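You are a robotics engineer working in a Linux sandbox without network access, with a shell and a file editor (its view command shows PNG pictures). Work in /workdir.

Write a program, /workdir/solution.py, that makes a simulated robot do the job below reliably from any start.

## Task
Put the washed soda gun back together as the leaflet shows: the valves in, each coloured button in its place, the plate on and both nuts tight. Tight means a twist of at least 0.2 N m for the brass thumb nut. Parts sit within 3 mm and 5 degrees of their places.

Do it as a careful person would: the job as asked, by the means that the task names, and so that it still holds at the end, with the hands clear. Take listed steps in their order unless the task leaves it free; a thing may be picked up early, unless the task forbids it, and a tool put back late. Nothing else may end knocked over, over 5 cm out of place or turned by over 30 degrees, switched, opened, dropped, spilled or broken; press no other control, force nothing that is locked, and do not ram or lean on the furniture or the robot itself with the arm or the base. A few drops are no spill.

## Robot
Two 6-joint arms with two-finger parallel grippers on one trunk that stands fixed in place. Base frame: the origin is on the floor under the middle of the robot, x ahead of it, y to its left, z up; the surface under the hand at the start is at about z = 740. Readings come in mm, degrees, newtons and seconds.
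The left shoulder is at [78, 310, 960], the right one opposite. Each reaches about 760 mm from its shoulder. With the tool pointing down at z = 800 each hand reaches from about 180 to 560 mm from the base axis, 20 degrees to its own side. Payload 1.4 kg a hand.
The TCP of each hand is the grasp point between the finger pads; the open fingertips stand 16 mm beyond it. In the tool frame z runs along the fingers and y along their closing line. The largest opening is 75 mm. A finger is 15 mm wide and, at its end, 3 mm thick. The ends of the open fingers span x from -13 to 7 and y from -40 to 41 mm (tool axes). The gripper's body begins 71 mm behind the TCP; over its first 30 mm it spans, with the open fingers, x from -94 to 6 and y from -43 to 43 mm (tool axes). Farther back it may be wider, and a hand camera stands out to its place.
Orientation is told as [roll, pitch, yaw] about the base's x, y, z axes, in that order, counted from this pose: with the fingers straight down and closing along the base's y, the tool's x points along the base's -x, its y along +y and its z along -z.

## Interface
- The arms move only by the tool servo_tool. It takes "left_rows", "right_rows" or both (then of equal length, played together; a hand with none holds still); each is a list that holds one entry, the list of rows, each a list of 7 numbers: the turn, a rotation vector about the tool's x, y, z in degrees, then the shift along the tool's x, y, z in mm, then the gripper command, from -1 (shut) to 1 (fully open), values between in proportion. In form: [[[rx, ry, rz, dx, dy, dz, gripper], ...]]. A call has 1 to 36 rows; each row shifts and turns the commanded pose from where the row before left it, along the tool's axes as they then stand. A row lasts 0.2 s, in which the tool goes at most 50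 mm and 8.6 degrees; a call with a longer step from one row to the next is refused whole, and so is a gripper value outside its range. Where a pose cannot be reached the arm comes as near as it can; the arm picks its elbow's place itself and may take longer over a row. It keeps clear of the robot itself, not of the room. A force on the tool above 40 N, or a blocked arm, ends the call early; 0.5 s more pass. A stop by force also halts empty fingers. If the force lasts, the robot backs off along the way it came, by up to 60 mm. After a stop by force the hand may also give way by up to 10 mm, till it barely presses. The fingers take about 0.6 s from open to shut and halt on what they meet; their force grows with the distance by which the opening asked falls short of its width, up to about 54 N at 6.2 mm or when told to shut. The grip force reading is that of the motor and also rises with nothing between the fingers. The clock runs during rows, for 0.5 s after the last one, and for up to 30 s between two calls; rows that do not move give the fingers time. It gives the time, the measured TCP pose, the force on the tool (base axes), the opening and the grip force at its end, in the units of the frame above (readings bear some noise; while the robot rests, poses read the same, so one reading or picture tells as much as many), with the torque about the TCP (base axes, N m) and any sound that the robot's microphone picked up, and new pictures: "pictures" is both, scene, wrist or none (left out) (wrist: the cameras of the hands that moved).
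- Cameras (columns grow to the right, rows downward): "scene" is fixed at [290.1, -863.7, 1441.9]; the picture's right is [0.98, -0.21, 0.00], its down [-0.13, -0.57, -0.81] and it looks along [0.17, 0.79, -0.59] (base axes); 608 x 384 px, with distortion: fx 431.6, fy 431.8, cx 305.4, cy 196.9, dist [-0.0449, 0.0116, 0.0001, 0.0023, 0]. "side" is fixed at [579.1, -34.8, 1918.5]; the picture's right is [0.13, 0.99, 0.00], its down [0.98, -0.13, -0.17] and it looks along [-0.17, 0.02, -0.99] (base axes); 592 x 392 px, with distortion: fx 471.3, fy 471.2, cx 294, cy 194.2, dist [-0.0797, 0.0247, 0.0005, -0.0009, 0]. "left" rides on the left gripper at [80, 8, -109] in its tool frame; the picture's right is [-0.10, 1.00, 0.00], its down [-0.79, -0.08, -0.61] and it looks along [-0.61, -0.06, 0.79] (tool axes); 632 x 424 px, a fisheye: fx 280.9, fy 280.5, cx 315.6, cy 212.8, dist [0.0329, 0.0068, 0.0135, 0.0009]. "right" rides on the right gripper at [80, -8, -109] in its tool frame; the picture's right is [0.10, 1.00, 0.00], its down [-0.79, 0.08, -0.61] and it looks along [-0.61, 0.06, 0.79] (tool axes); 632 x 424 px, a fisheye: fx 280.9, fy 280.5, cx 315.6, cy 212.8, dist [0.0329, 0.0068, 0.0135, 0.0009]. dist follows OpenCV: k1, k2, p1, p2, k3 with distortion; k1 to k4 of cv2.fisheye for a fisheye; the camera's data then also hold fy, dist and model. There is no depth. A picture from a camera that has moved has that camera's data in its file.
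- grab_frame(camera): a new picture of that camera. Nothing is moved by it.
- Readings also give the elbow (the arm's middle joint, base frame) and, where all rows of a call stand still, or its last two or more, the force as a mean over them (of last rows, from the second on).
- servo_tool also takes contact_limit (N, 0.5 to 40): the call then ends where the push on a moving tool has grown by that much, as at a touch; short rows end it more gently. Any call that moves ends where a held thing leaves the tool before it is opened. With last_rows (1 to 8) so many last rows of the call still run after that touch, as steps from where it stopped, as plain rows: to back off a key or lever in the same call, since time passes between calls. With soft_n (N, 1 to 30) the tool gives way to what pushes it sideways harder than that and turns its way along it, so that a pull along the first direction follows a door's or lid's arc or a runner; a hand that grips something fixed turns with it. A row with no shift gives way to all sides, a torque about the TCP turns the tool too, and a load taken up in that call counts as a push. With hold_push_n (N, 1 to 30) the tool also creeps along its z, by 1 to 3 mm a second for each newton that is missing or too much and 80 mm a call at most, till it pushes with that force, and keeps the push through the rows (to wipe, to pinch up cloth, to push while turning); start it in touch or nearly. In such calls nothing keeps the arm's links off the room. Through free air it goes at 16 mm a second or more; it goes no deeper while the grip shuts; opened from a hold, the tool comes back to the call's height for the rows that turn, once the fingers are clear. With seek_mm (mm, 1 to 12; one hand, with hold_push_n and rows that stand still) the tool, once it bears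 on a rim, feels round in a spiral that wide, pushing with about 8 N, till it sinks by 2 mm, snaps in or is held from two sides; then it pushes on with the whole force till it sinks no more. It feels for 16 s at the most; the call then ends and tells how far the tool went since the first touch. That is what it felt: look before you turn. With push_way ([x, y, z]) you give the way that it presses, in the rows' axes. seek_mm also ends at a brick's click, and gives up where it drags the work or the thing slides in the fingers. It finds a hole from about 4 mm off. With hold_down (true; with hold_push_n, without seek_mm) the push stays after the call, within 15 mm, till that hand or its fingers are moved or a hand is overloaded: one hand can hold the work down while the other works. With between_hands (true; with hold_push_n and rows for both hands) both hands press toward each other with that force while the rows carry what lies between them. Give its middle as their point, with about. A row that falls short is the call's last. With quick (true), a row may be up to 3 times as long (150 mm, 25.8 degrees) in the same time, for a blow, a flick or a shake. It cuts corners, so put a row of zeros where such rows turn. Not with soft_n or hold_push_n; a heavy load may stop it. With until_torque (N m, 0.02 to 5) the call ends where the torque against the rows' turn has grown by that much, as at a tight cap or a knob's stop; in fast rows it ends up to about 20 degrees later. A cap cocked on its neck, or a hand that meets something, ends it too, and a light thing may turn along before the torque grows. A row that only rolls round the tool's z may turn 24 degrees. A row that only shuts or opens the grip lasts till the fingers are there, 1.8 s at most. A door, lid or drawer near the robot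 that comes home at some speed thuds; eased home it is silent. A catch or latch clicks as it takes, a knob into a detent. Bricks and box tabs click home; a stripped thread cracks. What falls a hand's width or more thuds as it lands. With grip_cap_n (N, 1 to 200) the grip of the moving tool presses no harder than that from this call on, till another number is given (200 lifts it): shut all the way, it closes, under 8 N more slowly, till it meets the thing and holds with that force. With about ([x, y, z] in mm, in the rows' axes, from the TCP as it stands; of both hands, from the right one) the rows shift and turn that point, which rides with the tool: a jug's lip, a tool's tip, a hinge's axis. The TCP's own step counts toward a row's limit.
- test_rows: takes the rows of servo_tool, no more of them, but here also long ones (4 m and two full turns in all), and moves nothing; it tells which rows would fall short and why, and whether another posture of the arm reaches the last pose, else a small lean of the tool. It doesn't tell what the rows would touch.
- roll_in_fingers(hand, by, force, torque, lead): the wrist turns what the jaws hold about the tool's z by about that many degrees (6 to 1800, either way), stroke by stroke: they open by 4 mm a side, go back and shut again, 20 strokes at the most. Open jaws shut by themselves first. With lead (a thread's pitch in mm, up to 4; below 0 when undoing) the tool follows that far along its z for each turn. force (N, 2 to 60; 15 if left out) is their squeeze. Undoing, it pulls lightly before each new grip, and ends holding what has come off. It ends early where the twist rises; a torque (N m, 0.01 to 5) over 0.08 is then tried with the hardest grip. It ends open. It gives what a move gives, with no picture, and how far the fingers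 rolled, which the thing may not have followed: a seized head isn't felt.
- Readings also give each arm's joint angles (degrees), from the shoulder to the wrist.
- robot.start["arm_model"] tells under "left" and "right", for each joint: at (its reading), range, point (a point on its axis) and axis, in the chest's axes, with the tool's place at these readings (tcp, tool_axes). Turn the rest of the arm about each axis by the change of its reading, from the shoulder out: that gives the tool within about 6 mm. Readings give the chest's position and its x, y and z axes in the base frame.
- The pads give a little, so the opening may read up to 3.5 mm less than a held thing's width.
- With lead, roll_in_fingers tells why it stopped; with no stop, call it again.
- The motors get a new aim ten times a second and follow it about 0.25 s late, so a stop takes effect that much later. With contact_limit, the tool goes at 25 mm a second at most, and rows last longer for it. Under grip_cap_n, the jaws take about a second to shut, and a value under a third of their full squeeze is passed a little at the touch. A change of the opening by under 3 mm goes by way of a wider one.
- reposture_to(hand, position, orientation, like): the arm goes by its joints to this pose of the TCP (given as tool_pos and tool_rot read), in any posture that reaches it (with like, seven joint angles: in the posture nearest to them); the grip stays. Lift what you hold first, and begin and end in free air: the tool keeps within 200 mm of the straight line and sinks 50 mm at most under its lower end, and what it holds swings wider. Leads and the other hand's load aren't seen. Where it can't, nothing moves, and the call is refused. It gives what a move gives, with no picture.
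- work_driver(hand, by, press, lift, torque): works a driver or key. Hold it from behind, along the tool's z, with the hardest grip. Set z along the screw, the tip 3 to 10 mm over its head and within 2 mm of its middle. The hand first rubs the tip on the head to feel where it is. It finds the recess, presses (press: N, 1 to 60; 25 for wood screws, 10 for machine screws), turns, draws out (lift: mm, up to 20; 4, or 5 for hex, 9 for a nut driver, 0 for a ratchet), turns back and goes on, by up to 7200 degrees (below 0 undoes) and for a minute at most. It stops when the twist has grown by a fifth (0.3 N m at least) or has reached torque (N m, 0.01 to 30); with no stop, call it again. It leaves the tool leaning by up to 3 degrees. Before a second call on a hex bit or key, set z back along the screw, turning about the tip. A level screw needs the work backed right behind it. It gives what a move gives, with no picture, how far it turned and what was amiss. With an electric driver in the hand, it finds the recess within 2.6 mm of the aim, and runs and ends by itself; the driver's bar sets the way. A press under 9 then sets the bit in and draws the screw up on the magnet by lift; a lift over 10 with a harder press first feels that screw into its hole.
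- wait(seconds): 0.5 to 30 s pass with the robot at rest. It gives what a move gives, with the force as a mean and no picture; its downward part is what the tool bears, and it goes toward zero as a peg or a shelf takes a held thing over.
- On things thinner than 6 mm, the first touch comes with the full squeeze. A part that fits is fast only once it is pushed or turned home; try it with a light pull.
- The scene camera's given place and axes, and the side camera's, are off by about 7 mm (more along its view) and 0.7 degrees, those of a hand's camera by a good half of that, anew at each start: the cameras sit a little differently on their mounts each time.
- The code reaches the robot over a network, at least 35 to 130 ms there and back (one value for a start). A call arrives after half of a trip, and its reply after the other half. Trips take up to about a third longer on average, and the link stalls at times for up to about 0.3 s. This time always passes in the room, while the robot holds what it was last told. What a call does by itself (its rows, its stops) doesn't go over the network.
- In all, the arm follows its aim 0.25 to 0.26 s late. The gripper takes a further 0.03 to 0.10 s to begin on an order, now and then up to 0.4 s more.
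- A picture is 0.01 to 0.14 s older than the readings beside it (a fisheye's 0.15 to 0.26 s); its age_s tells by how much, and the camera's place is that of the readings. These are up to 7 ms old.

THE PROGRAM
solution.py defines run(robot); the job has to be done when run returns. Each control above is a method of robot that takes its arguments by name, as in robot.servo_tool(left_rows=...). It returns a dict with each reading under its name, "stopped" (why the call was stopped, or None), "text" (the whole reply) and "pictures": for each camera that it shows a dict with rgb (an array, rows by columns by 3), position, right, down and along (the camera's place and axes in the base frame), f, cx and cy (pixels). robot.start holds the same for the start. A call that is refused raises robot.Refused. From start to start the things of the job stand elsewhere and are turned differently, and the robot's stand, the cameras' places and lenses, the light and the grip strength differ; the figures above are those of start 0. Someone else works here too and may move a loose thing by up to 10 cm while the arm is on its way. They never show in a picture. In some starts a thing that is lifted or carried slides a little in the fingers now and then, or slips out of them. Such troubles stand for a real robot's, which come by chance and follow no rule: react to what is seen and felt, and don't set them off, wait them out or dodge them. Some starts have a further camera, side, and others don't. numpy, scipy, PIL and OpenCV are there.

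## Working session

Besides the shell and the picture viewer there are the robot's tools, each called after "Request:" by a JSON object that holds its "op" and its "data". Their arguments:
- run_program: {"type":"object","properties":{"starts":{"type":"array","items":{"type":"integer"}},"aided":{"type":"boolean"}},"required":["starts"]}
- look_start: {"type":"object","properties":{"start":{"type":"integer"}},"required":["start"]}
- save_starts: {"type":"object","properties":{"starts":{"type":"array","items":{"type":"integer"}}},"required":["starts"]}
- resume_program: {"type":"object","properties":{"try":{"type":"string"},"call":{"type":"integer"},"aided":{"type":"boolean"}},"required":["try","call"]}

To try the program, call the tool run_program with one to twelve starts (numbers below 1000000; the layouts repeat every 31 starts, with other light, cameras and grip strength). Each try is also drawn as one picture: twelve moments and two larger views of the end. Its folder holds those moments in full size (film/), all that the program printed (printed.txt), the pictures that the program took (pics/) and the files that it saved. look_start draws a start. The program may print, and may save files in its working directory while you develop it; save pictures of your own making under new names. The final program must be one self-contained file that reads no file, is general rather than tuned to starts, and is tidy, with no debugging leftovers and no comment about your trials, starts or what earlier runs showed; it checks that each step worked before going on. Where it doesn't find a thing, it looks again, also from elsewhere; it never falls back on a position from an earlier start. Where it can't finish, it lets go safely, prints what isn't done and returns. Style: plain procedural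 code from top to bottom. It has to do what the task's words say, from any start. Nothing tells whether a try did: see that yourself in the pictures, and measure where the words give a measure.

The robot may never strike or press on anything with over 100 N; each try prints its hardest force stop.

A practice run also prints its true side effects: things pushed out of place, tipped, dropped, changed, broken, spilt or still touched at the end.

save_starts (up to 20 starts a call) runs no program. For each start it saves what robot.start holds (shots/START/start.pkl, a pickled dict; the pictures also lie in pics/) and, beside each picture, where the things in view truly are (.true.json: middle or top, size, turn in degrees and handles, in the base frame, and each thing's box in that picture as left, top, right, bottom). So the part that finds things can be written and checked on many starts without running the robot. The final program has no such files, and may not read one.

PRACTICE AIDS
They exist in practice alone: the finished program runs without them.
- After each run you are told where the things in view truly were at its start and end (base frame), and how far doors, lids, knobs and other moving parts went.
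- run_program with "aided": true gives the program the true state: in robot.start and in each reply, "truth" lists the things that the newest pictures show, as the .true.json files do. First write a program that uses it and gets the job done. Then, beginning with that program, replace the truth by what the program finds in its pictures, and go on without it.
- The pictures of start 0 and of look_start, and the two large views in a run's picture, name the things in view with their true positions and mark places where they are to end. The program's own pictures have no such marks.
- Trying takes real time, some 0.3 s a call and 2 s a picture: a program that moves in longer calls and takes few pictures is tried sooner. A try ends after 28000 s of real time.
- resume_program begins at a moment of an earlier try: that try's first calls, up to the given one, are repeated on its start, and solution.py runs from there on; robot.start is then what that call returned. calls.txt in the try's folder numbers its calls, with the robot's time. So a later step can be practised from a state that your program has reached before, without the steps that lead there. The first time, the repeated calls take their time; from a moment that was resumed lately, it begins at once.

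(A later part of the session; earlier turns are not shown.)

Request:
{"op": "run_program", "data": {"starts": [100,101,102,104,105,106,107,124,125,126,129,119], "aided": true}}

```text
start 100: the program ran to its end; ended at 1333 s after 653 calls; force stops 0; side effects: none; picture: runs/036_start100/film.png
truly, at the start (base frame, mm): soda gun body middle [602.0, 35.0, 803.0], turned 5.0 degrees; gun valve middle [618.0, 164.0, 753.0], turned -28.0 degrees; blue gun button middle [437.0, -266.0, 758.0], turned -54.0 degrees; gun valve middle [370.0, 270.0, 763.0], turned 164.0 degrees; brown gun button middle [522.0, -74.0, 758.0], turned -49.0 degrees; gun valve middle [497.0, 160.0, 763.0], turned -138.0 degrees; yellow gun button middle [322.0, -249.0, 758.0], turned -138.0 degrees; gun valve middle [450.0, 249.0, 763.0], turned 76.0 degrees; green gun button middle [406.0, -101.0, 758.0], turned 60.0 degrees; gun valve middle [370.0, 50.0, 763.0], turned -81.0 degrees; red gun button middle [443.0, -225.0, 758.0], turned -43.0 degrees; gun valve middle [495.0, 121.0, 763.0], turned 125.0 degrees; orange gun button middle [323.0, -163.0, 758.0], turned -84.0 degrees; button plate middle [389.0, 156.0, 761.0], turned -91.0 degrees; brass thumb nut middle [635.0, -70.0, 751.0], turned 120.0 degrees; brass thumb nut middle [396.0, -215.0, 761.0], turned -66.0 degrees
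truly, at the end (base frame, mm): soda gun body middle [439.0, 31.0, 805.0], turned 3.0 degrees; gun valve middle [441.0, 17.0, 834.0], turned -60.0 degrees; blue gun button middle [383.0, 43.0, 847.0], turned -24.0 degrees; gun valve middle [384.0, 42.0, 834.0], turned 138.0 degrees; brown gun button middle [411.0, 44.0, 847.0], turned -34.0 degrees; gun valve middle [385.0, 14.0, 834.0], turned -162.0 degrees; yellow gun button middle [439.0, 46.0, 847.0], turned -119.0 degrees; green gun button middle [385.0, 15.0, 847.0], turned 96.0 degrees; red gun button middle [413.0, 16.0, 847.0], turned -35.0 degrees; gun valve middle [413.0, 16.0, 834.0], turned 106.0 degrees; orange gun button middle [441.0, 18.0, 847.0], turned -66.0 degrees; button plate middle [411.0, 30.0, 844.0], turned 3.0 degrees; brass thumb nut middle [470.0, 33.0, 857.0], turned 102.0 degrees; brass thumb nut middle [354.0, 26.0, 857.0], turned -73.0 degrees; door lever middle [89.0, 672.0, 1021.0], turned to -0.0 degrees (shut 0.0, open 40.0)
truly, parts that move: door lever turns from 0 (shut) to 40 (open) degrees: -0 at the start, -0 to -0 on the way, -0 at the end
done

start 101: the program ran to its end; ended at 1914 s after 837 calls; force stops 1, the hardest at 40 N; side effects: none; picture: runs/036_start101/film.png
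truly, at the start (base frame, mm): soda gun body middle [535.0, 3.0, 805.0], turned -90.0 degrees; gun valve middle [479.0, 253.0, 763.0], turned -121.0 degrees; blue gun button middle [425.0, 53.0, 758.0], turned 90.0 degrees; gun valve middle [493.0, 343.0, 753.0], turned -168.0 degrees; brown gun button middle [282.0, 36.0, 748.0], turned -71.0 degrees; gun valve middle [450.0, 294.0, 763.0], turned -170.0 degrees; yellow gun button middle [443.0, -269.0, 758.0], turned -21.0 degrees; gun valve middle [629.0, 239.0, 753.0], turned 104.0 degrees; green gun button middle [600.0, -211.0, 758.0], turned -168.0 degrees; gun valve middle [454.0, -60.0, 763.0], turned -40.0 degrees; red gun button middle [460.0, -137.0, 758.0], turned 7.0 degrees; gun valve middle [365.0, 277.0, 763.0], turned -16.0 degrees; orange gun button middle [359.0, -28.0, 758.0], turned 156.0 degrees; button plate middle [400.0, 155.0, 761.0], turned -90.0 degrees; brass thumb nut middle [548.0, -311.0, 761.0], turned 18.0 degrees; brass thumb nut middle [310.0, -44.0, 751.0], turned -118.0 degrees
truly, at the end (base frame, mm): soda gun body middle [460.0, -80.0, 805.0], turned -133.0 degrees; gun valve middle [487.0, -30.0, 834.0], turned -164.0 degrees; blue gun button middle [507.0, -49.0, 847.0], turned 74.0 degrees; gun valve middle [469.0, -51.0, 834.0], turned 142.0 degrees; brown gun button middle [488.0, -69.0, 847.0], turned 64.0 degrees; gun valve middle [489.0, -69.0, 834.0], turned 157.0 degrees; yellow gun button middle [470.0, -90.0, 847.0], turned 7.0 degrees; gun valve middle [449.0, -71.0, 834.0], turned 64.0 degrees; green gun button middle [488.0, -30.0, 847.0], turned -146.0 degrees; gun valve middle [470.0, -90.0, 834.0], turned -45.0 degrees; red gun button middle [469.0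, -51.0, 847.0], turned 0.0 degrees; gun valve middle [508.0, -49.0, 834.0], turned -51.0 degrees; orange gun button middle [449.0, -71.0, 847.0], turned 135.0 degrees; button plate middle [479.0, -60.0, 844.0], turned -133.0 degrees; brass thumb nut middle [440.0, -103.0, 857.0], turned 16.0 degrees; brass thumb nut middle [518.0, -18.0, 857.0], turned -147.0 degrees
brown button: a button is not where it was
brown button: a button has not stayed as it was set down
brown button: stopped in row 9 (right hand): the force on the tool passed its limit at 40 N (the readings are from after the stop); the commanded pose is now the measured one
brown button: the fingers did not shut on the thing as they should
done

start 102: the program ran to its end; ended at 1481 s after 679 calls; force stops 0; side effects: none; picture: runs/036_start102/film.png
truly, at the start (base frame, mm): soda gun body middle [515.0, 158.0, 804.0], turned -174.0 degrees; gun valve middle [288.0, 63.0, 763.0], turned 48.0 degrees; blue gun button middle [442.0, -85.0, 758.0], turned -73.0 degrees; gun valve middle [524.0, 387.0, 753.0], turned 79.0 degrees; brown gun button middle [424.0, 61.0, 758.0], turned -158.0 degrees; gun valve middle [340.0, -63.0, 763.0], turned 115.0 degrees; yellow gun button middle [246.0, -45.0, 758.0], turned 60.0 degrees; gun valve middle [350.0, 113.0, 763.0], turned 100.0 degrees; green gun button middle [299.0, 18.0, 758.0], turned 110.0 degrees; gun valve middle [381.0, 358.0, 763.0], turned 71.0 degrees; red gun button middle [506.0, -133.0, 758.0], turned -52.0 degrees; gun valve middle [484.0, -49.0, 763.0], turned 171.0 degrees; orange gun button middle [228.0, 86.0, 758.0], turned 112.0 degrees; button plate middle [300.0, 205.0, 761.0], turned -90.0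 degrees; brass thumb nut middle [517.0, 42.0, 761.0], turned 104.0 degrees; brass thumb nut middle [294.0, -267.0, 761.0], turned 55.0 degrees
truly, at the end (base frame, mm): soda gun body middle [404.0, -3.0, 805.0], turned -125.0 degrees; gun valve middle [431.0, 12.0, 834.0], turned 63.0 degrees; blue gun button middle [447.0, 35.0, 847.0], turned -81.0 degrees; gun valve middle [408.0, 28.0, 834.0], turned 30.0 degrees; brown gun button middle [431.0, 12.0, 847.0], turned -168.0 degrees; gun valve middle [415.0, -12.0, 834.0], turned 106.0 degrees; yellow gun button middle [414.0, -12.0, 847.0], turned 30.0 degrees; gun valve middle [424.0, 50.0, 834.0], turned 87.0 degrees; green gun button middle [423.0, 51.0, 847.0], turned 116.0 degrees; gun valve middle [447.0, 34.0, 834.0], turned 32.0 degrees; red gun button middle [407.0, 28.0, 847.0], turned -29.0 degrees; gun valve middle [392.0, 4.0, 834.0], turned 175.0 degrees; orange gun button middle [391.0, 5.0, 847.0], turned 81.0 degrees; button plate middle [419.0, 19.0, 844.0], turned -125.0 degrees; brass thumb nut middle [387.0, -28.0, 857.0], turned 46.0 degrees; brass thumb nut middle [453.0, 67.0, 857.0], turned 24.0 degrees
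done

start 104: the program ran to its end; ended at 1384 s after 646 calls; force stops 0; side effects: none; picture: runs/036_start104/film.png
truly, at the start (base frame, mm): soda gun body middle [548.0, 69.0, 805.0], turned 93.0 degrees; gun valve middle [406.0, 155.0, 763.0], turned 69.0 degrees; blue gun button middle [334.0, -170.0, 758.0], turned 28.0 degrees; gun valve middle [388.0, 44.0, 763.0], turned 31.0 degrees; brown gun button middle [507.0, -180.0, 758.0], turned 157.0 degrees; gun valve middle [589.0, 369.0, 753.0], turned 168.0 degrees; yellow gun button middle [445.0, 23.0, 758.0], turned 165.0 degrees; gun valve middle [328.0, 330.0, 763.0], turned -163.0 degrees; green gun button middle [353.0, -39.0, 758.0], turned -161.0 degrees; gun valve middle [343.0, 69.0, 763.0], turned -78.0 degrees; red gun button middle [366.0, -271.0, 758.0], turned 65.0 degrees; gun valve middle [415.0, 357.0, 763.0], turned 96.0 degrees; orange gun button middle [293.0, 183.0, 758.0], turned -60.0 degrees; button plate middle [350.0, 205.0, 761.0], turned -90.0 degrees; brass thumb nut middle [310.0, -107.0, 761.0], turned 15.0 degrees; brass thumb nut middle [455.0, -192.0, 761.0], turned 92.0 degrees
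truly, at the end (base frame, mm): soda gun body middle [430.0, 56.0, 805.0], turned 39.0 degrees; gun valve middle [417.0, 29.0, 834.0], turned 14.0 degrees; blue gun button middle [377.0, 33.0, 847.0], turned 46.0 degrees; gun valve middle [400.0, 50.0, 834.0], turned 23.0 degrees; brown gun button middle [399.0, 49.0, 847.0], turned -175.0 degrees; gun valve middle [439.0, 46.0, 834.0], turned 124.0 degrees; yellow gun button middle [422.0, 68.0, 847.0], turned 143.0 degrees; gun valve middle [377.0, 33.0, 834.0], turned 145.0 degrees; green gun button middle [395.0, 11.0, 847.0], turned -153.0 degrees; gun valve middle [395.0, 11.0, 834.0], turned -63.0 degrees; red gun button middle [417.0, 29.0, 847.0], turned 108.0 degrees; gun valve middle [422.0, 68.0, 834.0], turned 45.0 degrees; orange gun button middle [439.0, 46.0, 847.0], turned -65.0 degrees; button plate middle [408.0, 39.0, 844.0], turned 39.0 degrees; brass thumb nut middle [363.0, 3.0, 857.0], turned -16.0 degrees; brass thumb nut middle [454.0, 75.0, 857.0], turned 89.0 degrees
done

start 105: the program ran to its end; ended at 1069 s after 430 calls; force stops 0; side effects: none; picture: runs/036_start105/film.png
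truly, at the start (base frame, mm): soda gun body middle [588.0, 7.0, 802.0], turned 20.0 degrees; gun valve middle [568.0, 175.0, 763.0], turned -1.0 degrees; blue gun button middle [390.0, -197.0, 758.0], turned 127.0 degrees; gun valve middle [491.0, 369.0, 753.0], turned -135.0 degrees; brown gun button middle [255.0, -79.0, 748.0], turned -52.0 degrees; gun valve middle [343.0, 280.0, 763.0], turned -21.0 degrees; yellow gun button middle [410.0, -44.0, 758.0], turned -165.0 degrees; gun valve middle [278.0, 110.0, 763.0], turned -54.0 degrees; green gun button middle [338.0, -251.0, 758.0], turned -27.0 degrees; gun valve middle [385.0, 1.0, 763.0], turned 153.0 degrees; red gun button middle [416.0, 41.0, 758.0], turned -50.0 degrees; gun valve middle [601.0, 260.0, 753.0], turned 160.0 degrees; orange gun button middle [432.0, -138.0, 758.0], turned 153.0 degrees; button plate middle [350.0, 155.0, 761.0], turned -90.0 degrees; brass thumb nut middle [282.0, -238.0, 761.0], turned -45.0 degrees; brass thumb nut middle [393.0, -370.0, 751.0], turned -125.0 degrees
truly, at the end (base frame, mm): soda gun body middle [454.0, 5.0, 805.0], turned -1.0 degrees; blue gun button middle [400.0, 19.0, 847.0], turned 144.0 degrees; gun valve middle [399.0, -8.0, 834.0], turned 178.0 degrees; brown gun button middle [427.0, 20.0, 847.0], turned -154.0 degrees; gun valve middle [400.0, 20.0, 834.0], turned -58.0 degrees; yellow gun button middle [455.0, 19.0, 847.0], turned -138.0 degrees; gun valve middle [427.0, 19.0, 834.0], turned -40.0 degrees; green gun button middle [399.0, -8.0, 847.0], turned 16.0 degrees; gun valve middle [455.0, 19.0, 834.0], turned 152.0 degrees; red gun button middle [427.0, -9.0, 847.0], turned -82.0 degrees; gun valve middle [455.0, -9.0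, 834.0], turned 129.0 degrees; orange gun button middle [456.0, -8.0, 847.0], turned 144.0 degrees; button plate middle [399.0, 442.0, 742.0], turned 21.0 degrees; brass thumb nut middle [282.0, -238.0, 761.0], turned -45.0 degrees; brass thumb nut middle [393.0, -370.0, 751.0], turned -125.0 degrees; soda gun leaflet middle [703.0, -344.0, 873.0], turned -93.0 degrees
plate: the plate does not go on
plate: a plate is out of reach
plate: a plate is out of reach
plate: a plate is out of reach
plate: a plate is out of reach
not done: plate, nut 1, tightening nut 1, nut 2, tightening nut 2

start 106: the program ran to its end; ended at 1851 s after 843 calls; force stops 0; side effects: none; picture: runs/036_start106/film.png
truly, at the start (base frame, mm): soda gun body middle [535.0, -47.0, 805.0], turned -90.0 degrees; gun valve middle [304.0, 52.0, 753.0], turned 77.0 degrees; blue gun button middle [386.0, -281.0, 758.0], turned 161.0 degrees; gun valve middle [412.0, -21.0, 763.0], turned 168.0 degrees; brown gun button middle [601.0, -424.0, 748.0], turned -33.0 degrees; gun valve middle [625.0, 183.0, 753.0], turned 123.0 degrees; yellow gun button middle [634.0, -89.0, 749.0], turned 81.0 degrees; gun valve middle [343.0, 153.0, 763.0], turned -125.0 degrees; green gun button middle [389.0, -140.0, 758.0], turned 108.0 degrees; gun valve middle [408.0, 224.0, 763.0], turned 155.0 degrees; red gun button middle [405.0, -409.0, 748.0], turned 169.0 degrees; gun valve middle [530.0, 272.0, 763.0], turned -36.0 degrees; orange gun button middle [460.0, -55.0, 758.0], turned -18.0 degrees; button plate middle [400.0, 105.0, 761.0], turned -90.0 degrees; brass thumb nut middle [301.0, -164.0, 752.0], turned -96.0 degrees; brass thumb nut middle [535.0, -223.0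, 761.0], turned 32.0 degrees
truly, at the end (base frame, mm): soda gun body middle [420.0, -185.0, 805.0], turned -94.0 degrees; gun valve middle [434.0, -187.0, 834.0], turned 40.0 degrees; blue gun button middle [438.0, -130.0, 847.0], turned 168.0 degrees; gun valve middle [435.0, -158.0, 834.0], turned 132.0 degrees; brown gun button middle [435.0, -158.0, 847.0], turned -4.0 degrees; gun valve middle [406.0, -184.0, 834.0], turned 68.0 degrees; yellow gun button middle [434.0, -187.0, 847.0], turned -164.0 degrees; gun valve middle [438.0, -130.0, 834.0], turned -166.0 degrees; green gun button middle [409.0, -129.0, 847.0], turned 111.0 degrees; gun valve middle [409.0, -128.0, 834.0], turned 115.0 degrees; red gun button middle [407.0, -156.0, 847.0], turned -170.0 degrees; gun valve middle [408.0, -156.0, 834.0], turned -88.0 degrees; orange gun button middle [406.0, -184.0, 847.0], turned -31.0 degrees; button plate middle [421.0, -158.0, 844.0], turned -93.0 degrees; brass thumb nut middle [417.0, -215.0, 857.0], turned -122.0 degrees; brass thumb nut middle [426.0, -100.0, 857.0], turned 4.0 degrees
truly, parts that move: door lever turns from 0 (shut) to 40 (open) degrees: -0 at the start, -0 to -0 on the way, -0 at the end
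done

start 107: the program ran to its end; ended at 1275 s after 619 calls; force stops 0; side effects: none; picture: runs/036_start107/film.png
truly, at the start (base frame, mm): soda gun body middle [485.0, 103.0, 805.0], turned -90.0 degrees; gun valve middle [569.0, 114.0, 763.0], turned 70.0 degrees; blue gun button middle [415.0, -146.0, 758.0], turned -7.0 degrees; brown gun button middle [403.0, 12.0, 758.0], turned 118.0 degrees; gun valve middle [417.0, 251.0, 763.0], turned -65.0 degrees; yellow gun button middle [501.0, -263.0, 748.0], turned -92.0 degrees; gun valve middle [562.0, 260.0, 763.0], turned -180.0 degrees; green gun button middle [282.0, -16.0, 758.0], turned 172.0 degrees; gun valve middle [285.0, 202.0, 763.0], turned 30.0 degrees; red gun button middle [394.0, -93.0, 758.0], turned 29.0 degrees; gun valve middle [555.0, 213.0, 763.0], turned 59.0 degrees; orange gun button middle [277.0, -92.0, 758.0], turned 63.0 degrees; button plate middle [350.0, 255.0, 761.0], turned -90.0 degrees; brass thumb nut middle [543.0, -263.0, 751.0], turned -110.0 degrees; brass thumb nut middle [355.0, -161.0, 761.0], turned -74.0 degrees; door lever middle [39.0, 772.0, 1021.0], turned to -0.0 degrees (shut 0.0, open 40.0)
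truly, at the end (base frame, mm): soda gun body middle [469.0, 104.0, 805.0], turned -82.0 degrees; blue gun button middle [475.0, 162.0, 847.0], turned 7.0 degrees; brown gun button middle [479.0, 134.0, 847.0], turned 147.0 degrees; yellow gun button middle [483.0, 105.0, 847.0], turned -46.0 degrees; green gun button middle [448.0, 157.0, 847.0], turned -159.0 degrees; red gun button middle [452.0, 130.0, 847.0], turned 45.0 degrees; orange gun button middle [455.0, 102.0, 847.0], turned 92.0 degrees; button plate middle [465.0, 132.0, 844.0], turned -82.0 degrees; brass thumb nut middle [473.0, 74.0, 857.0], turned -109.0 degrees; brass thumb nut middle [458.0, 189.0, 857.0], turned -55.0 degrees; blue parts board middle [420.0, 105.0, 754.0], turned -90.0 degrees
truly, parts that move: door lever turns from 0 (shut) to 40 (open) degrees: -0 at the start, -0 to -0 on the way, -0 at the end
blue button: a button is not where it was
done

start 124: the program ran to its end; ended at 1730 s after 768 calls; force stops 0; side effects: none; picture: runs/036_start124/film.png
truly, at the start (base frame, mm): soda gun body middle [488.0, 63.0, 805.0], turned -90.0 degrees; gun valve middle [257.0, 177.0, 753.0], turned 56.0 degrees; blue gun button middle [401.0, 66.0, 758.0], turned 94.0 degrees; gun valve middle [578.0, 234.0, 753.0], turned -150.0 degrees; brown gun button middle [314.0, -205.0, 758.0], turned 45.0 degrees; gun valve middle [555.0, 91.0, 763.0], turned -11.0 degrees; yellow gun button middle [557.0, -229.0, 758.0], turned 128.0 degrees; gun valve middle [573.0, 410.0, 745.0], turned -5.0 degrees; green gun button middle [300.0, -24.0, 758.0], turned 55.0 degrees; gun valve middle [363.0, 10.0, 763.0], turned 171.0 degrees; red gun button middle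 [284.0, -67.0, 758.0], turned 156.0 degrees; gun valve middle [559.0, 185.0, 763.0], turned 4.0 degrees; orange gun button middle [492.0, -308.0, 748.0], turned 2.0 degrees; button plate middle [353.0, 216.0, 761.0], turned -90.0 degrees; brass thumb nut middle [444.0, 219.0, 761.0], turned -23.0 degrees; brass thumb nut middle [373.0, -156.0, 761.0], turned -133.0 degrees
truly, at the end (base frame, mm): soda gun body middle [405.0, 80.0, 805.0], turned -131.0 degrees; blue gun button middle [452.0, 114.0, 847.0], turned 108.0 degrees; gun valve middle [431.0, 131.0, 834.0], turned -159.0 degrees; brown gun button middle [434.0, 92.0, 847.0], turned 78.0 degrees; gun valve middle [413.0, 110.0, 834.0], turned 14.0 degrees; yellow gun button middle [416.0, 71.0, 847.0], turned 165.0 degrees; green gun button middle [431.0, 131.0, 847.0], turned -155.0 degrees; red gun button middle [413.0, 110.0, 847.0], turned 174.0 degrees; gun valve middle [434.0, 92.0, 834.0], turned -37.0 degrees; orange gun button middle [395.0, 89.0, 847.0], turned 53.0 degrees; button plate middle [423.0, 101.0, 844.0], turned 50.0 degrees; brass thumb nut middle [461.0, 145.0, 857.0], turned -150.0 degrees; brass thumb nut middle [385.0, 57.0, 857.0], turned -132.0 degrees; blue parts board middle [423.0, 66.0, 754.0], turned -90.0 degrees; door lever middle [39.0, 722.0, 1021.0], turned to -0.0 degrees (shut 0.0, open 40.0)
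truly, parts that move: door lever turns from 0 (shut) to 40 (open) degrees: -0 at the start, -0 to -0 on the way, -0 at the end
valve 6: a valve has not stayed as it was set down
valve 6: the fingers did not shut on the thing as they should
green button: the fingers did not shut on the thing as they should
done

start 125: the program ran to its end; ended at 1376 s after 649 calls; force stops 0; side effects: none; picture: runs/036_start125/film.png
truly, at the start (base frame, mm): soda gun body middle [543.0, 17.0, 805.0], turned 100.0 degrees; gun valve middle [520.0, 324.0, 763.0], turned -108.0 degrees; blue gun button middle [499.0, -187.0, 758.0], turned 159.0 degrees; gun valve middle [651.0, -5.0, 753.0], turned -20.0 degrees; brown gun button middle [638.0, 106.0, 748.0], turned -146.0 degrees; gun valve middle [326.0, 105.0, 763.0], turned -17.0 degrees; yellow gun button middle [411.0, -10.0, 758.0], turned -50.0 degrees; gun valve middle [338.0, 19.0, 763.0], turned 62.0 degrees; green gun button middle [542.0, -358.0, 748.0], turned 169.0 degrees; gun valve middle [590.0, 339.0, 753.0], turned -106.0 degrees; red gun button middle [457.0, -189.0, 758.0], turned -5.0 degrees; gun valve middle [349.0, -88.0, 763.0], turned 12.0 degrees; orange gun button middle [356.0, 58.0, 758.0], turned 158.0 degrees; button plate middle [400.0, 155.0, 761.0], turned -90.0 degrees; brass thumb nut middle [420.0, -384.0, 751.0], turned 112.0 degrees; brass thumb nut middle [483.0, -395.0, 751.0], turned -179.0 degrees
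truly, at the end (base frame, mm): soda gun body middle [482.0, -6.0, 805.0], turned 71.0 degrees; blue gun button middle [450.0, -54.0, 847.0], turned 174.0 degrees; brown gun button middle [460.0, -27.0, 847.0], turned -158.0 degrees; yellow gun button middle [469.0, -1.0, 847.0], turned -60.0 degrees; green gun button middle [477.0, -63.0, 847.0], turned -165.0 degrees; red gun button middle [486.0, -37.0, 847.0], turned 12.0 degrees; orange gun button middle [495.0, -10.0, 847.0], turned 137.0 degrees; button plate middle [473.0, -32.0, 844.0], turned -110.0 degrees; brass thumb nut middle [454.0, -86.0, 857.0], turned 127.0 degrees; brass thumb nut middle [492.0, 23.0, 857.0], turned -154.0 degrees; door lever middle [89.0, 672.0, 1021.0], turned to -0.0 degrees (shut 0.0, open 40.0)
truly, parts that move: door lever turns from 0 (shut) to 40 (open) degrees: -0 at the start, -0 to -0 on the way, -0 at the end
done

start 126: the program ran to its end; ended at 1469 s after 700 calls; force stops 0; side effects: none; picture: runs/036_start126/film.png
truly, at the start (base frame, mm): soda gun body middle [535.0, 153.0, 805.0], turned -90.0 degrees; gun valve middle [604.0, 162.0, 763.0], turned -45.0 degrees; blue gun button middle [353.0, -13.0, 758.0], turned 165.0 degrees; gun valve middle [602.0, 124.0, 763.0], turned 0.0 degrees; brown gun button middle [420.0, -147.0, 758.0], turned 87.0 degrees; gun valve middle [482.0, 475.0, 763.0], turned -152.0 degrees; yellow gun button middle [465.0, -125.0, 758.0], turned 119.0 degrees; gun valve middle [591.0, 459.0, 763.0], turned 111.0 degrees; green gun button middle [569.0, -172.0, 758.0], turned 158.0 degrees; gun valve middle [321.0, 137.0, 763.0], turned 87.0 degrees; red gun button middle [542.0, -217.0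, 748.0], turned -35.0 degrees; gun valve middle [634.0, 383.0, 753.0], turned 2.0 degrees; orange gun button middle [454.0, 87.0, 758.0], turned 79.0 degrees; button plate middle [400.0, 305.0, 761.0], turned -90.0 degrees; brass thumb nut middle [356.0, -64.0, 761.0], turned 163.0 degrees; brass thumb nut middle [455.0, 164.0, 761.0], turned 67.0 degrees
truly, at the end (base frame, mm): soda gun body middle [450.0, 92.0, 805.0], turned -79.0 degrees; gun valve middle [426.0, 144.0, 834.0], turned -41.0 degrees; blue gun button middle [452.0, 149.0, 847.0], turned 178.0 degrees; gun valve middle [430.0, 116.0, 834.0], turned 5.0 degrees; brown gun button middle [458.0, 122.0, 847.0], turned 101.0 degrees; gun valve middle [458.0, 122.0, 834.0], turned 149.0 degrees; yellow gun button middle [463.0, 95.0, 847.0], turned 127.0 degrees; gun valve middle [463.0, 95.0, 834.0], turned 65.0 degrees; green gun button middle [425.0, 144.0, 847.0], turned -169.0 degrees; gun valve middle [453.0, 149.0, 834.0], turned 115.0 degrees; red gun button middle [430.0, 116.0, 847.0], turned 8.0 degrees; gun valve middle [437.0, 89.0, 834.0], turned -34.0 degrees; orange gun button middle [436.0, 89.0, 847.0], turned 52.0 degrees; button plate middle [444.0, 120.0, 844.0], turned -78.0 degrees; brass thumb nut middle [433.0, 176.0, 857.0], turned 163.0 degrees; brass thumb nut middle [456.0, 62.0, 857.0], turned 25.0 degrees
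done

start 129: the program ran to its end; ended at 1601 s after 741 calls; force stops 0; side effects: none; picture: runs/036_start129/film.png
truly, at the start (base frame, mm): soda gun body middle [525.0, -32.0, 805.0], turned -89.0 degrees; gun valve middle [600.0, 131.0, 763.0], turned 44.0 degrees; blue gun button middle [402.0, -319.0, 758.0], turned 153.0 degrees; gun valve middle [543.0, 128.0, 763.0], turned -151.0 degrees; brown gun button middle [626.0, 41.0, 749.0], turned -102.0 degrees; gun valve middle [326.0, 31.0, 763.0], turned -126.0 degrees; yellow gun button middle [544.0, -353.0, 758.0], turned -71.0 degrees; gun valve middle [405.0, -4.0, 763.0], turned -51.0 degrees; green gun button middle [340.0, -257.0, 758.0], turned 120.0 degrees; gun valve middle [530.0, 280.0, 763.0], turned -69.0 degrees; red gun button middle [345.0, -312.0, 758.0], turned 50.0 degrees; gun valve middle [595.0, 160.0, 763.0], turned -97.0 degrees; orange gun button middle [366.0, -15.0, 758.0], turned 4.0 degrees; button plate middle [389.0, 119.0, 761.0], turned -89.0 degrees; brass thumb nut middle [418.0, -389.0, 751.0], turned 76.0 degrees; brass thumb nut middle [330.0, -128.0, 761.0], turned 104.0 degrees
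truly, at the end (base frame, mm): soda gun body middle [463.0, -92.0, 805.0], turned -123.0 degrees; gun valve middle [451.0, -85.0, 834.0], turned 12.0 degrees; blue gun button middle [505.0, -54.0, 847.0], turned -156.0 degrees; gun valve middle [482.0, -39.0, 834.0], turned -169.0 degrees; brown gun button middle [490.0, -77.0, 847.0], turned 31.0 degrees; yellow gun button middle [474.0, -100.0, 847.0], turned -40.0 degrees; gun valve middle [490.0, -77.0, 834.0], turned -63.0 degrees; green gun button middle [482.0, -39.0, 847.0], turned 147.0 degrees; gun valve middle [474.0, -100.0, 834.0], turned -76.0 degrees; red gun button middle [466.0, -61.0, 847.0], turned 89.0 degrees; gun valve middle [466.0, -61.0, 834.0], turned -109.0 degrees; orange gun button middle [451.0, -85.0, 847.0], turned -1.0 degrees; button plate middle [478.0, -70.0, 844.0], turned -124.0 degrees; brass thumb nut middle [447.0, -118.0, 857.0], turned 93.0 degrees; brass thumb nut middle [510.0, -21.0, 857.0], turned 80.0 degrees; door lever middle [89.0, 622.0, 1021.0], turned to -0.0 degrees (shut 0.0, open 40.0)
truly, parts that move: door lever turns from 0 (shut) to 40 (open) degrees: -0 at the start, -0 to -0 on the way, -0 at the end
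blue button: a button is not where it was
brown button: the fingers did not shut on the thing as they should
done

start 119: the program ran to its end; ended at 1680 s after 770 calls; force stops 0; side effects: none; picture: runs/036_start119/film.png
truly, at the start (base frame, mm): soda gun body middle [500.0, 65.0, 805.0], turned -92.0 degrees; gun valve middle [568.0, 420.0, 753.0], turned 16.0 degrees; blue gun button middle [603.0, -151.0, 758.0], turned -15.0 degrees; gun valve middle [602.0, 304.0, 763.0], turned -169.0 degrees; brown gun button middle [653.0, 39.0, 748.0], turned -97.0 degrees; gun valve middle [459.0, 293.0, 763.0], turned 103.0 degrees; yellow gun button middle [354.0, -85.0, 758.0], turned -17.0 degrees; gun valve middle [633.0, 220.0, 745.0], turned 80.0 degrees; green gun button middle [507.0, -255.0, 758.0], turned -7.0 degrees; gun valve middle [474.0, 253.0, 763.0], turned 98.0 degrees; red gun button middle [596.0, -325.0, 748.0], turned -154.0 degrees; gun valve middle [641.0, 89.0, 753.0], turned -122.0 degrees; orange gun button middle [398.0, -204.0, 758.0], turned 177.0 degrees; button plate middle [399.0, 205.0, 761.0], turned -90.0 degrees; brass thumb nut middle [631.0, -37.0, 751.0], turned 94.0 degrees; brass thumb nut middle [462.0, -272.0, 761.0], turned 154.0 degrees
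truly, at the end (base frame, mm): soda gun body middle [437.0, 15.0, 805.0], turned -107.0 degrees; gun valve middle [450.0, 10.0, 834.0], turned -36.0 degrees; blue gun button middle [467.0, 64.0, 847.0], turned 9.0 degrees; gun valve middle [440.0, 71.0, 834.0], turned 156.0 degrees; brown gun button middle [459.0, 36.0, 847.0], turned -90.0 degrees; yellow gun button middle [450.0, 11.0, 847.0], turned 10.0 degrees; gun valve middle [423.0, 18.0, 834.0], turned 26.0 degrees; green gun button middle [440.0, 72.0, 847.0], turned 35.0 degrees; red gun button middle [432.0, 45.0, 847.0], turned -104.0 degrees; gun valve middle [432.0, 45.0, 834.0], turned -139.0 degrees; orange gun button middle [423.0, 18.0, 847.0], turned -149.0 degrees; button plate middle [445.0, 42.0, 844.0], turned -107.0 degrees; brass thumb nut middle [428.0, -15.0, 857.0], turned 136.0 degrees; brass thumb nut middle [462.0, 96.0, 857.0], turned 164.0 degrees
valve 5: stopped in row 7 (left hand): the held thing left the tool; the commanded pose is now the measured one
done
```

```bash
cd /workdir; grep -c . /tmp/o/m2.txt; grep -E "BAD|TROUBLE|Error" /tmp/o/m2.txt | cut -c1-220; grep -v ' spot ' runs/036_start105/log.txt | sed -n '/STEP plate/,$p' | grep -vE "look round|  \. |lower miss" | cut -c1-230 | head -150
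```

```text
141
031_start13 ok true [0.3 3.7 1.7] [ 2.6  1.2 -1.6] err 1.03 gun 8.1 BAD [0.72 0.79 0.55] 12s
031_start2 TROUBLE board, plate and gun are not all in sight true [-7.2 -4.6 -6.6] [3.2 0.6 1.2] err 4.24 gun 5.5 BAD [0.34 0.34 0.28] 22s
032_start6 ok true [5.6 3.6 7.3] [-3.6  0.2  1.2] err 3.65 gun 8.9 BAD [0.38 0.33 0.35] 25s
034_start17 ok true [ 7.3 -4.6 -7.3] [-1.  -1.1  0.8] err 7.46 gun 10.7 BAD [0.33 0.38 0.38] 21s
034_start23 ok true [-3.4 -0.1  7.3] [ 7.3  4.6 -5.4] err 3.40 gun 15.3 BAD [0.49 0.53 0.31] 16s
703/110 STEP plate
703/110 FIT plate [348.37 151.7  761.95] left -90.48 15.0 0.56
713/111   view 146
713/111 plate [348.56 151.11 760.88] True ('button', [350.0, 155.0, 761.0], 'tilt', 0, 'yaw', -90.0)
716/111   view 147
716/111 plate [349.12 150.91 760.51] True ('button', [350.0, 155.0, 761.0], 'tilt', 0, 'yaw', -90.0)
716/111 take miss [ 1.69 -2.35  0.81]
720/111   view 148
720/111 held [-0.16 -0.2  13.11] axis [-0.26 -0.   -0.96] moved [ 0.21 -0.2  -0.39] 0.67 at [349.66 151.66 796.13] ('button', [350.0, 155.0, 797.0], 'tilt', 0, 'yaw', -90.0)
726/112   view 149
726/112 held [-0.41 -0.23 13.71] axis [-0.26  0.   -0.97] moved [-0.25 -0.04  0.6 ] 0.7 at [426.46  57.36 891.06] ('button', [429.0, 62.0, 891.0], 'tilt', 1, 'yaw', 0.0)
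726/112 gun [424.59   0.67 837.8 ] moved [-1.27 -0.41  0.45] tilt 0.22 0.46
730/112   view 150
730/112 held [-0.38 -0.2  13.5 ] axis [-0.26 -0.   -0.97] moved [ 0.03  0.03 -0.21] 0.78 at [422.46   1.28 869.38] ('button', [425.0, 5.0, 869.0], 'tilt', 1, 'yaw', 0.0)
730/112 off seat [-4.15  0.86] over entry 6.08 tilt 0.96 yaw 0.23
733/112 put 0 arm miss [-1.94 -0.33 -6.87]
734/112   view 151
734/113 held [-0.41 -0.22 13.48] axis [-0.26 -0.   -0.96] moved [-0.03 -0.02 -0.02] 0.79 at [426.47   0.21 862.99] ('button', [429.0, 5.0, 863.0], 'tilt', 0, 'yaw', 0.0)
734/113 off seat [-6.72 -0.33] over entry -0.31 tilt 0.21 yaw 0.18
739/113   view 152
739/113 held [-0.41 -0.24 13.64] axis [-0.26  0.   -0.97] moved [-0.   -0.02  0.15] 0.67 at [425.13  53.28 894.43] ('button', [426.0, 56.0, 895.0], 'tilt', 0, 'yaw', 0.0)
739/113 gun [427.05   1.53 836.93] moved [ 2.46  0.86 -0.86] tilt 0.21 0.44
743/113   view 153
743/114 held [-0.39 -0.21 13.51] axis [-0.26 -0.   -0.96] moved [ 0.02  0.03 -0.12] 0.77 at [426.95   2.58 869.03] ('button', [430.0, 6.0, 869.0], 'tilt', 1, 'yaw', 1.0)
743/114 off seat [-6.38  1.35] over entry 6.59 tilt 0.71 yaw 0.2
746/114 put 0 arm miss [-0.21 -0.8  -7.86]
747/114   view 154
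747/114 held [-0.34 -0.22 13.35] axis [-0.27 -0.   -0.96] moved [ 0.05 -0.01 -0.16] 0.8 at [428.24   2.53 862.85] ('button', [431.0, 6.0, 863.0], 'tilt', 0, 'yaw', 1.0)
747/114 off seat [-6.29  1.05] over entry 0.42 tilt 0.14 yaw 0.07
751/114   view 155
751/114 held [-0.38 -0.21 13.62] axis [-0.26  0.   -0.96] moved [-0.04  0.01  0.27] 0.7 at [428.39  55.45 892.3 ] ('button', [430.0, 58.0, 893.0], 'tilt', 1, 'yaw', 1.0)
751/115 gun [426.96   1.55 837.14] moved [-0.09  0.02  0.21] tilt 0.19 0.43
756/115   view 156
756/115 held [-0.37 -0.2  13.46] axis [-0.27 -0.   -0.96] moved [ 0.01  0.01 -0.16] 0.79 at [426.34   2.74 866.57] ('button', [429.0, 6.0, 867.0], 'tilt', 1, 'yaw', 1.0)
756/115 off seat [-5.18  1.5 ] over entry 3.93 tilt 0.98 yaw 0.12
758/115 put 0 arm miss [ 0.28 -1.4  -7.53]
760/115   view 157
760/115 held [-0.38 -0.18 13.4 ] axis [-0.27 -0.   -0.96] moved [-0.01  0.02 -0.06] 0.81 at [428.37   3.35 863.03] ('button', [431.0, 7.0, 863.0], 'tilt', 0, 'yaw', 1.0)
760/115 off seat [-6.46  1.82] over entry 0.39 tilt 0.16 yaw 0.14
764/116   view 158
764/116 held [-0.45 -0.2  13.72] axis [-0.26  0.   -0.96] moved [-0.07 -0.02  0.32] 0.68 at [425.45  57.8  891.51] ('button', [427.0, 60.0, 892.0], 'tilt', 1, 'yaw', 1.0)
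764/116 gun [426.5    1.94 837.38] moved [-0.46  0.39  0.23] tilt 0.21 0.45
768/116   view 159
768/116 held [-0.38 -0.17 13.47] axis [-0.27 -0.   -0.96] moved [ 0.07  0.03 -0.25] 0.74 at [426.34   2.46 870.69] ('button', [429.0, 6.0, 871.0], 'tilt', 1, 'yaw', 1.0)
768/116 off seat [-6.74  0.68] over entry 7.82 tilt 0.56 yaw 0.2
771/116 put 1.2 arm miss [-0.66  0.15 -7.66]
772/116   view 160
772/117 held [-0.33 -0.18 13.32] axis [-0.27 -0.   -0.96] moved [ 0.05 -0.   -0.15] 0.79 at [425.79   1.78 863.05] ('button', [429.0, 6.0, 863.0], 'tilt', 0, 'yaw', 1.0)
772/117 off seat [-4.39 -0.16] over entry 0.18 tilt 0.15 yaw 0.18
777/117   view 161
777/117 held [-0.4  -0.21 13.65] axis [-0.26  0.   -0.96] moved [-0.07 -0.03  0.32] 0.68 at [427.    57.05 893.98] ('button', [428.0, 59.0, 894.0], 'tilt', 1, 'yaw', 1.0)
777/117 gun [426.63   1.95 837.23] moved [ 0.12  0.   -0.15] tilt 0.19 0.45
781/117   view 162
781/118 held [-0.36 -0.17 13.44] axis [-0.27 -0.   -0.96] moved [ 0.04  0.04 -0.21] 0.75 at [426.6    1.89 871.2 ] ('button', [429.0, 6.0, 871.0], 'tilt', 1, 'yaw', 1.0)
781/118 off seat [-6.99  0.17] over entry 8.47 tilt 0.73 yaw 0.22
784/118 put -1.2 arm miss [-0.75  0.65 -7.63]
785/118   view 163
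785/118 held [-0.35 -0.2  13.39] axis [-0.27 -0.   -0.96] moved [ 0.01 -0.03 -0.05] 0.79 at [428.03   1.27 863.  ] ('button', [430.0, 5.0, 863.0], 'tilt', 0, 'yaw', 1.0)
785/118 off seat [-6.47 -0.62] over entry 0.27 tilt 0.16 yaw 0.26
789/118   view 164
789/118 held [-0.43 -0.21 13.71] axis [-0.26 -0.   -0.96] moved [-0.09 -0.01  0.33] 0.69 at [427.62  56.17 891.6 ] ('button', [429.0, 59.0, 892.0], 'tilt', 0, 'yaw', 1.0)
789/118 gun [426.91   1.59 837.18] moved [ 0.29 -0.36 -0.05] tilt 0.19 0.43
793/118   view 165
793/119 held [-0.4  -0.17 13.5 ] axis [-0.27 -0.   -0.96] moved [ 0.04  0.03 -0.21] 0.74 at [427.81   3.06 871.09] ('button', [430.0, 7.0, 871.0], 'tilt', 1, 'yaw', 1.0)
793/119 off seat [-8.    1.61] over entry 8.41 tilt 0.38 yaw 0.41
796/119 put 0 arm miss [ 0.05  0.38 -7.82]
797/119   view 166
797/119 held [-0.36 -0.19 13.36] axis [-0.26 -0.   -0.96] moved [ 0.04 -0.01 -0.15] 0.79 at [426.93   2.06 862.94] ('button', [429.0, 6.0, 863.0], 'tilt', 0, 'yaw', 1.0)
797/119 off seat [-5.11  0.46] over entry 0.26 tilt 0.05 yaw 0.06
802/119   view 167
802/120 held [-0.41 -0.19 13.62] axis [-0.26  0.   -0.97] moved [-0.05 -0.01  0.27] 0.7 at [424.57  55.57 892.98] ('button', [426.0, 58.0, 893.0], 'tilt', 0, 'yaw', 1.0)
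802/120 gun [426.92   1.72 837.04] moved [ 0.01  0.13 -0.13] tilt 0.21 0.43
806/120   view 168
806/120 held [-0.35 -0.16 13.4 ] axis [-0.26 -0.   -0.96] moved [ 0.07  0.04 -0.22] 0.75 at [424.64   2.3  872.42] ('button', [427.0, 6.0, 872.0], 'tilt', 1, 'yaw', 1.0)
806/120 off seat [-5.11  0.77] over entry 9.88 tilt 0.74 yaw 0.19
809/120 put 2.2 arm miss [-0.19 -0.3  -6.94]
810/120   view 169
810/120 held [-0.31 -0.18 13.28] axis [-0.25 -0.   -0.97] moved [ 0.04 -0.03 -0.12] 0.81 at [425.16   2.28 862.  ] ('button', [428.0, 6.0, 862.0], 'tilt', 1, 'yaw', 1.0)
810/120 off seat [-3.23  0.51] over entry -0.55 tilt 1.09 yaw 0.08
814/121   view 170
814/121 held [-0.38 -0.18 13.59] axis [-0.24  0.   -0.97] moved [-0.07  0.    0.31] 0.7 at [427.36  55.02 895.53] ('button', [429.0, 57.0, 896.0], 'tilt', 1, 'yaw', 1.0)
814/121 gun [426.74   1.86 836.93] moved [-0.18  0.14 -0.12] tilt 0.2 0.43
818/121   view 171
818/121 held [-0.38 -0.2  13.42] axis [-0.25  0.   -0.97] moved [ 0.   -0.02 -0.17] 0.77 at [425.71   4.47 867.65] ('button', [429.0, 8.0, 867.0], 'tilt', 1, 'yaw', 1.0)
818/121 off seat [-4.56  3.01] over entry 5.23 tilt 1.02 yaw 0.16
821/121 put -2.2 arm miss [ 0.99 -0.42 -8.21]
822/121   view 172
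822/122 held [-0.37 -0.19 13.31] axis [-0.24 -0.   -0.97] moved [ 0.02  0.01 -0.12] 0.81 at [428.3    3.02 863.12] ('button', [431.0, 7.0, 863.0], 'tilt', 0, 'yaw', 1.0)
822/122 off seat [-6.25  1.32] over entry 0.69 tilt 0.12 yaw 0.08
827/122   view 173
827/122 held [-0.37 -0.18 13.52] axis [-0.24  0.01 -0.97] moved [-0.    0.01  0.21] 0.71 at [425.27  56.2  894.11] ('button', [427.0, 59.0, 895.0], 'tilt', 0, 'yaw', 1.0)
827/122 gun [426.65   1.88 837.21] moved [-0.09  0.02  0.28] tilt 0.21 0.43
831/122   view 174
831/123 held [-0.38 -0.18 13.38] axis [-0.24  0.   -0.97] moved [-0.01  0.   -0.14] 0.77 at [424.92   2.21 867.95] ('button', [427.0, 6.0, 868.0], 'tilt', 1, 'yaw', 1.0)
831/123 off seat [-3.76  0.72] over entry 5.24 tilt 1.08 yaw 0.31
834/123 put 0 arm miss [-0.43  0.4  -7.63]
835/123   view 175
835/123 held [-0.37 -0.18 13.3 ] axis [-0.24 -0.   -0.97] moved [ 0.01 -0.01 -0.07] 0.79 at [427.28   1.97 862.82] ('button', [430.0, 6.0, 863.0], 'tilt', 0, 'yaw', 1.0)
835/123 off seat [-5.19  0.12] over entry 0.11 tilt 0.19 yaw -0.04
839/123   view 176
839/123 held [-0.39 -0.18 13.58] axis [-0.24  0.01 -0.97] moved [-0.03  0.    0.27] 0.7 at [425.97  56.73 893.73] ('button', [427.0, 59.0, 894.0], 'tilt', 0, 'yaw', 0.0)
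839/124 gun [426.63   1.69 837.08] moved [-0.02 -0.2  -0.12] tilt 0.21 0.43
843/124   view 177
843/124 held [-0.38 -0.16 13.39] axis [-0.24  0.   -0.97] moved [ 0.01  0.02 -0.19] 0.76 at [425.8    3.28 871.75] ('button', [429.0, 7.0, 871.0], 'tilt', 1, 'yaw', 1.0)
843/124 off seat [-5.5   2.06] over entry 9.17 tilt 1.02 yaw 0.23
846/124 put 1.2 arm miss [-1.44  0.37 -7.62]
847/124   view 178
847/124 held [-0.38 -0.19 13.26] axis [-0.24 -0.   -0.97] moved [ 0.01 -0.03 -0.12] 0.79 at [426.37   0.81 863.13] ('button', [429.0, 5.0, 863.0], 'tilt', 0, 'yaw', 1.0)
847/124 off seat [-4.45 -0.78] over entry 0.55 tilt 0.02 yaw 0.08
852/125   view 179
852/125 held [-0.37 -0.19 13.47] axis [-0.24  0.   -0.97] moved [0.   0.   0.21] 0.72 at [427.74  58.53 892.85] ('button', [429.0, 61.0, 893.0], 'tilt', 1, 'yaw', 1.0)
852/125 gun [426.33   1.87 837.47] moved [-0.3   0.19  0.39] tilt 0.19 0.43
856/125   view 180
856/125 held [-0.39 -0.18 13.34] axis [-0.24 -0.   -0.97] moved [-0.02  0.   -0.14] 0.76 at [426.77   2.3  869.74] ('button', [429.0, 6.0, 870.0], 'tilt', 1, 'yaw', 1.0)
856/125 off seat [-6.36  0.69] over entry 6.76 tilt 0.61 yaw 0.3
859/125 put -1.2 arm miss [-0.47  0.24 -7.32]
860/125   view 181
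860/126 held [-0.36 -0.2  13.17] axis [-0.24 -0.   -0.97] moved [ 0.03 -0.02 -0.17] 0.8 at [427.64   1.36 863.25] ('button', [430.0, 5.0, 863.0], 'tilt', 0, 'yaw', 1.0)
860/126 off seat [-5.9  -0.47] over entry 0.27 tilt 0.11 yaw 0.16
864/126   view 182
864/126 held [-0.46 -0.19 13.54] axis [-0.24  0.   -0.97] moved [-0.1   0.01  0.38] 0.7 at [427.48  57.29 893.72] ('button', [429.0, 60.0, 894.0], 'tilt', 1, 'yaw', 1.0)
864/126 gun [426.3    1.87 837.1 ] moved [-0.02  0.   -0.38] tilt 0.2 0.44
868/126   view 183
868/127 held [-0.42 -0.19 13.3 ] axis [-0.24 -0.   -0.97] moved [ 0.04 -0.   -0.24] 0.75 at [425.81   1.53 868.33] ('button', [429.0, 5.0, 868.0], 'tilt', 1, 'yaw', 1.0)
868/127 off seat [-5.   -0.06] over entry 5.74 tilt 1.1 yaw 0.1
871/127 put 0 arm miss [ 0.35 -0.33 -7.63]
872/127   view 184
872/127 held [-0.36 -0.19 13.11] axis [-0.24 -0.   -0.97] moved [ 0.06 -0.01 -0.19] 0.79 at [426.63   2.87 863.01] ('button', [429.0, 7.0, 863.0], 'tilt', 0, 'yaw', 1.0)
872/127 off seat [-4.95  1.02] over entry 0.41 tilt 0.12 yaw 0.13
877/127   view 185
877/128 held [-0.46 -0.17 13.48] axis [-0.24  0.   -0.97] moved [-0.09  0.02  0.36] 0.71 at [427.13  56.7  893.47] ('button', [429.0, 59.0, 894.0], 'tilt', 0, 'yaw', 1.0)
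877/128 gun [426.44   1.9  837.26] moved [0.14 0.02 0.16] tilt 0.19 0.42
881/128   view 186
881/128 held [-0.43 -0.15 13.26] axis [-0.24 -0.   -0.97] moved [ 0.03  0.02 -0.21] 0.75 at [426.72   3.25 872.3 ] ('button', [429.0, 7.0, 872.0], 'tilt', 1, 'yaw', 1.0)
881/128 off seat [-6.67  1.74] over entry 9.54 tilt 0.92 yaw 0.2
884/128 put 2.8 arm miss [-1.32  0.38 -6.48]
885/128   view 187
885/128 held [-0.37 -0.2  13.12] axis [-0.22  0.   -0.98] moved [ 0.06 -0.05 -0.15] 0.81 at [424.33   1.31 862.08] ('button', [427.0, 6.0, 862.0], 'tilt', 1, 'yaw', 1.0)
885/128 off seat [-2.4  -0.58] over entry -0.68 tilt 1.08 yaw 0.01
890/129   view 188
890/129 held [-0.42 -0.18 13.41] axis [-0.22  0.01 -0.98] moved [-0.04  0.01  0.29] 0.7 at [428.24  56.52 896.08] ('button', [430.0, 59.0, 896.0], 'tilt', 1, 'yaw', 1.0)
890/129 gun [426.53   1.93 837.24] moved [ 0.09  0.03 -0.02] tilt 0.18 0.43
894/129   view 189
894/129 held [-0.41 -0.18 13.2 ] axis [-0.22  0.   -0.98] moved [ 0.01  0.   -0.2 ] 0.76 at [426.03   5.59 869.12] ('button', [428.0, 8.0, 869.0], 'tilt', 1, 'yaw', 1.0)
894/129 off seat [-4.69  4.13] over entry 6.38 tilt 1.04 yaw 0.25
896/129 put -2.8 arm miss [-0.51  0.6  -7.52]
898/129   view 190
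898/130 held [-0.4  -0.2  13.12] axis [-0.22  0.   -0.98] moved [ 0.01 -0.02 -0.08] 0.79 at [429.6    1.64 862.93] ('button', [433.0, 6.0, 863.0], 'tilt', 1, 'yaw', 1.0)
898/130 off seat [-7.24 -0.05] over entry 0.19 tilt 0.3 yaw 0.1
902/130   view 191
```

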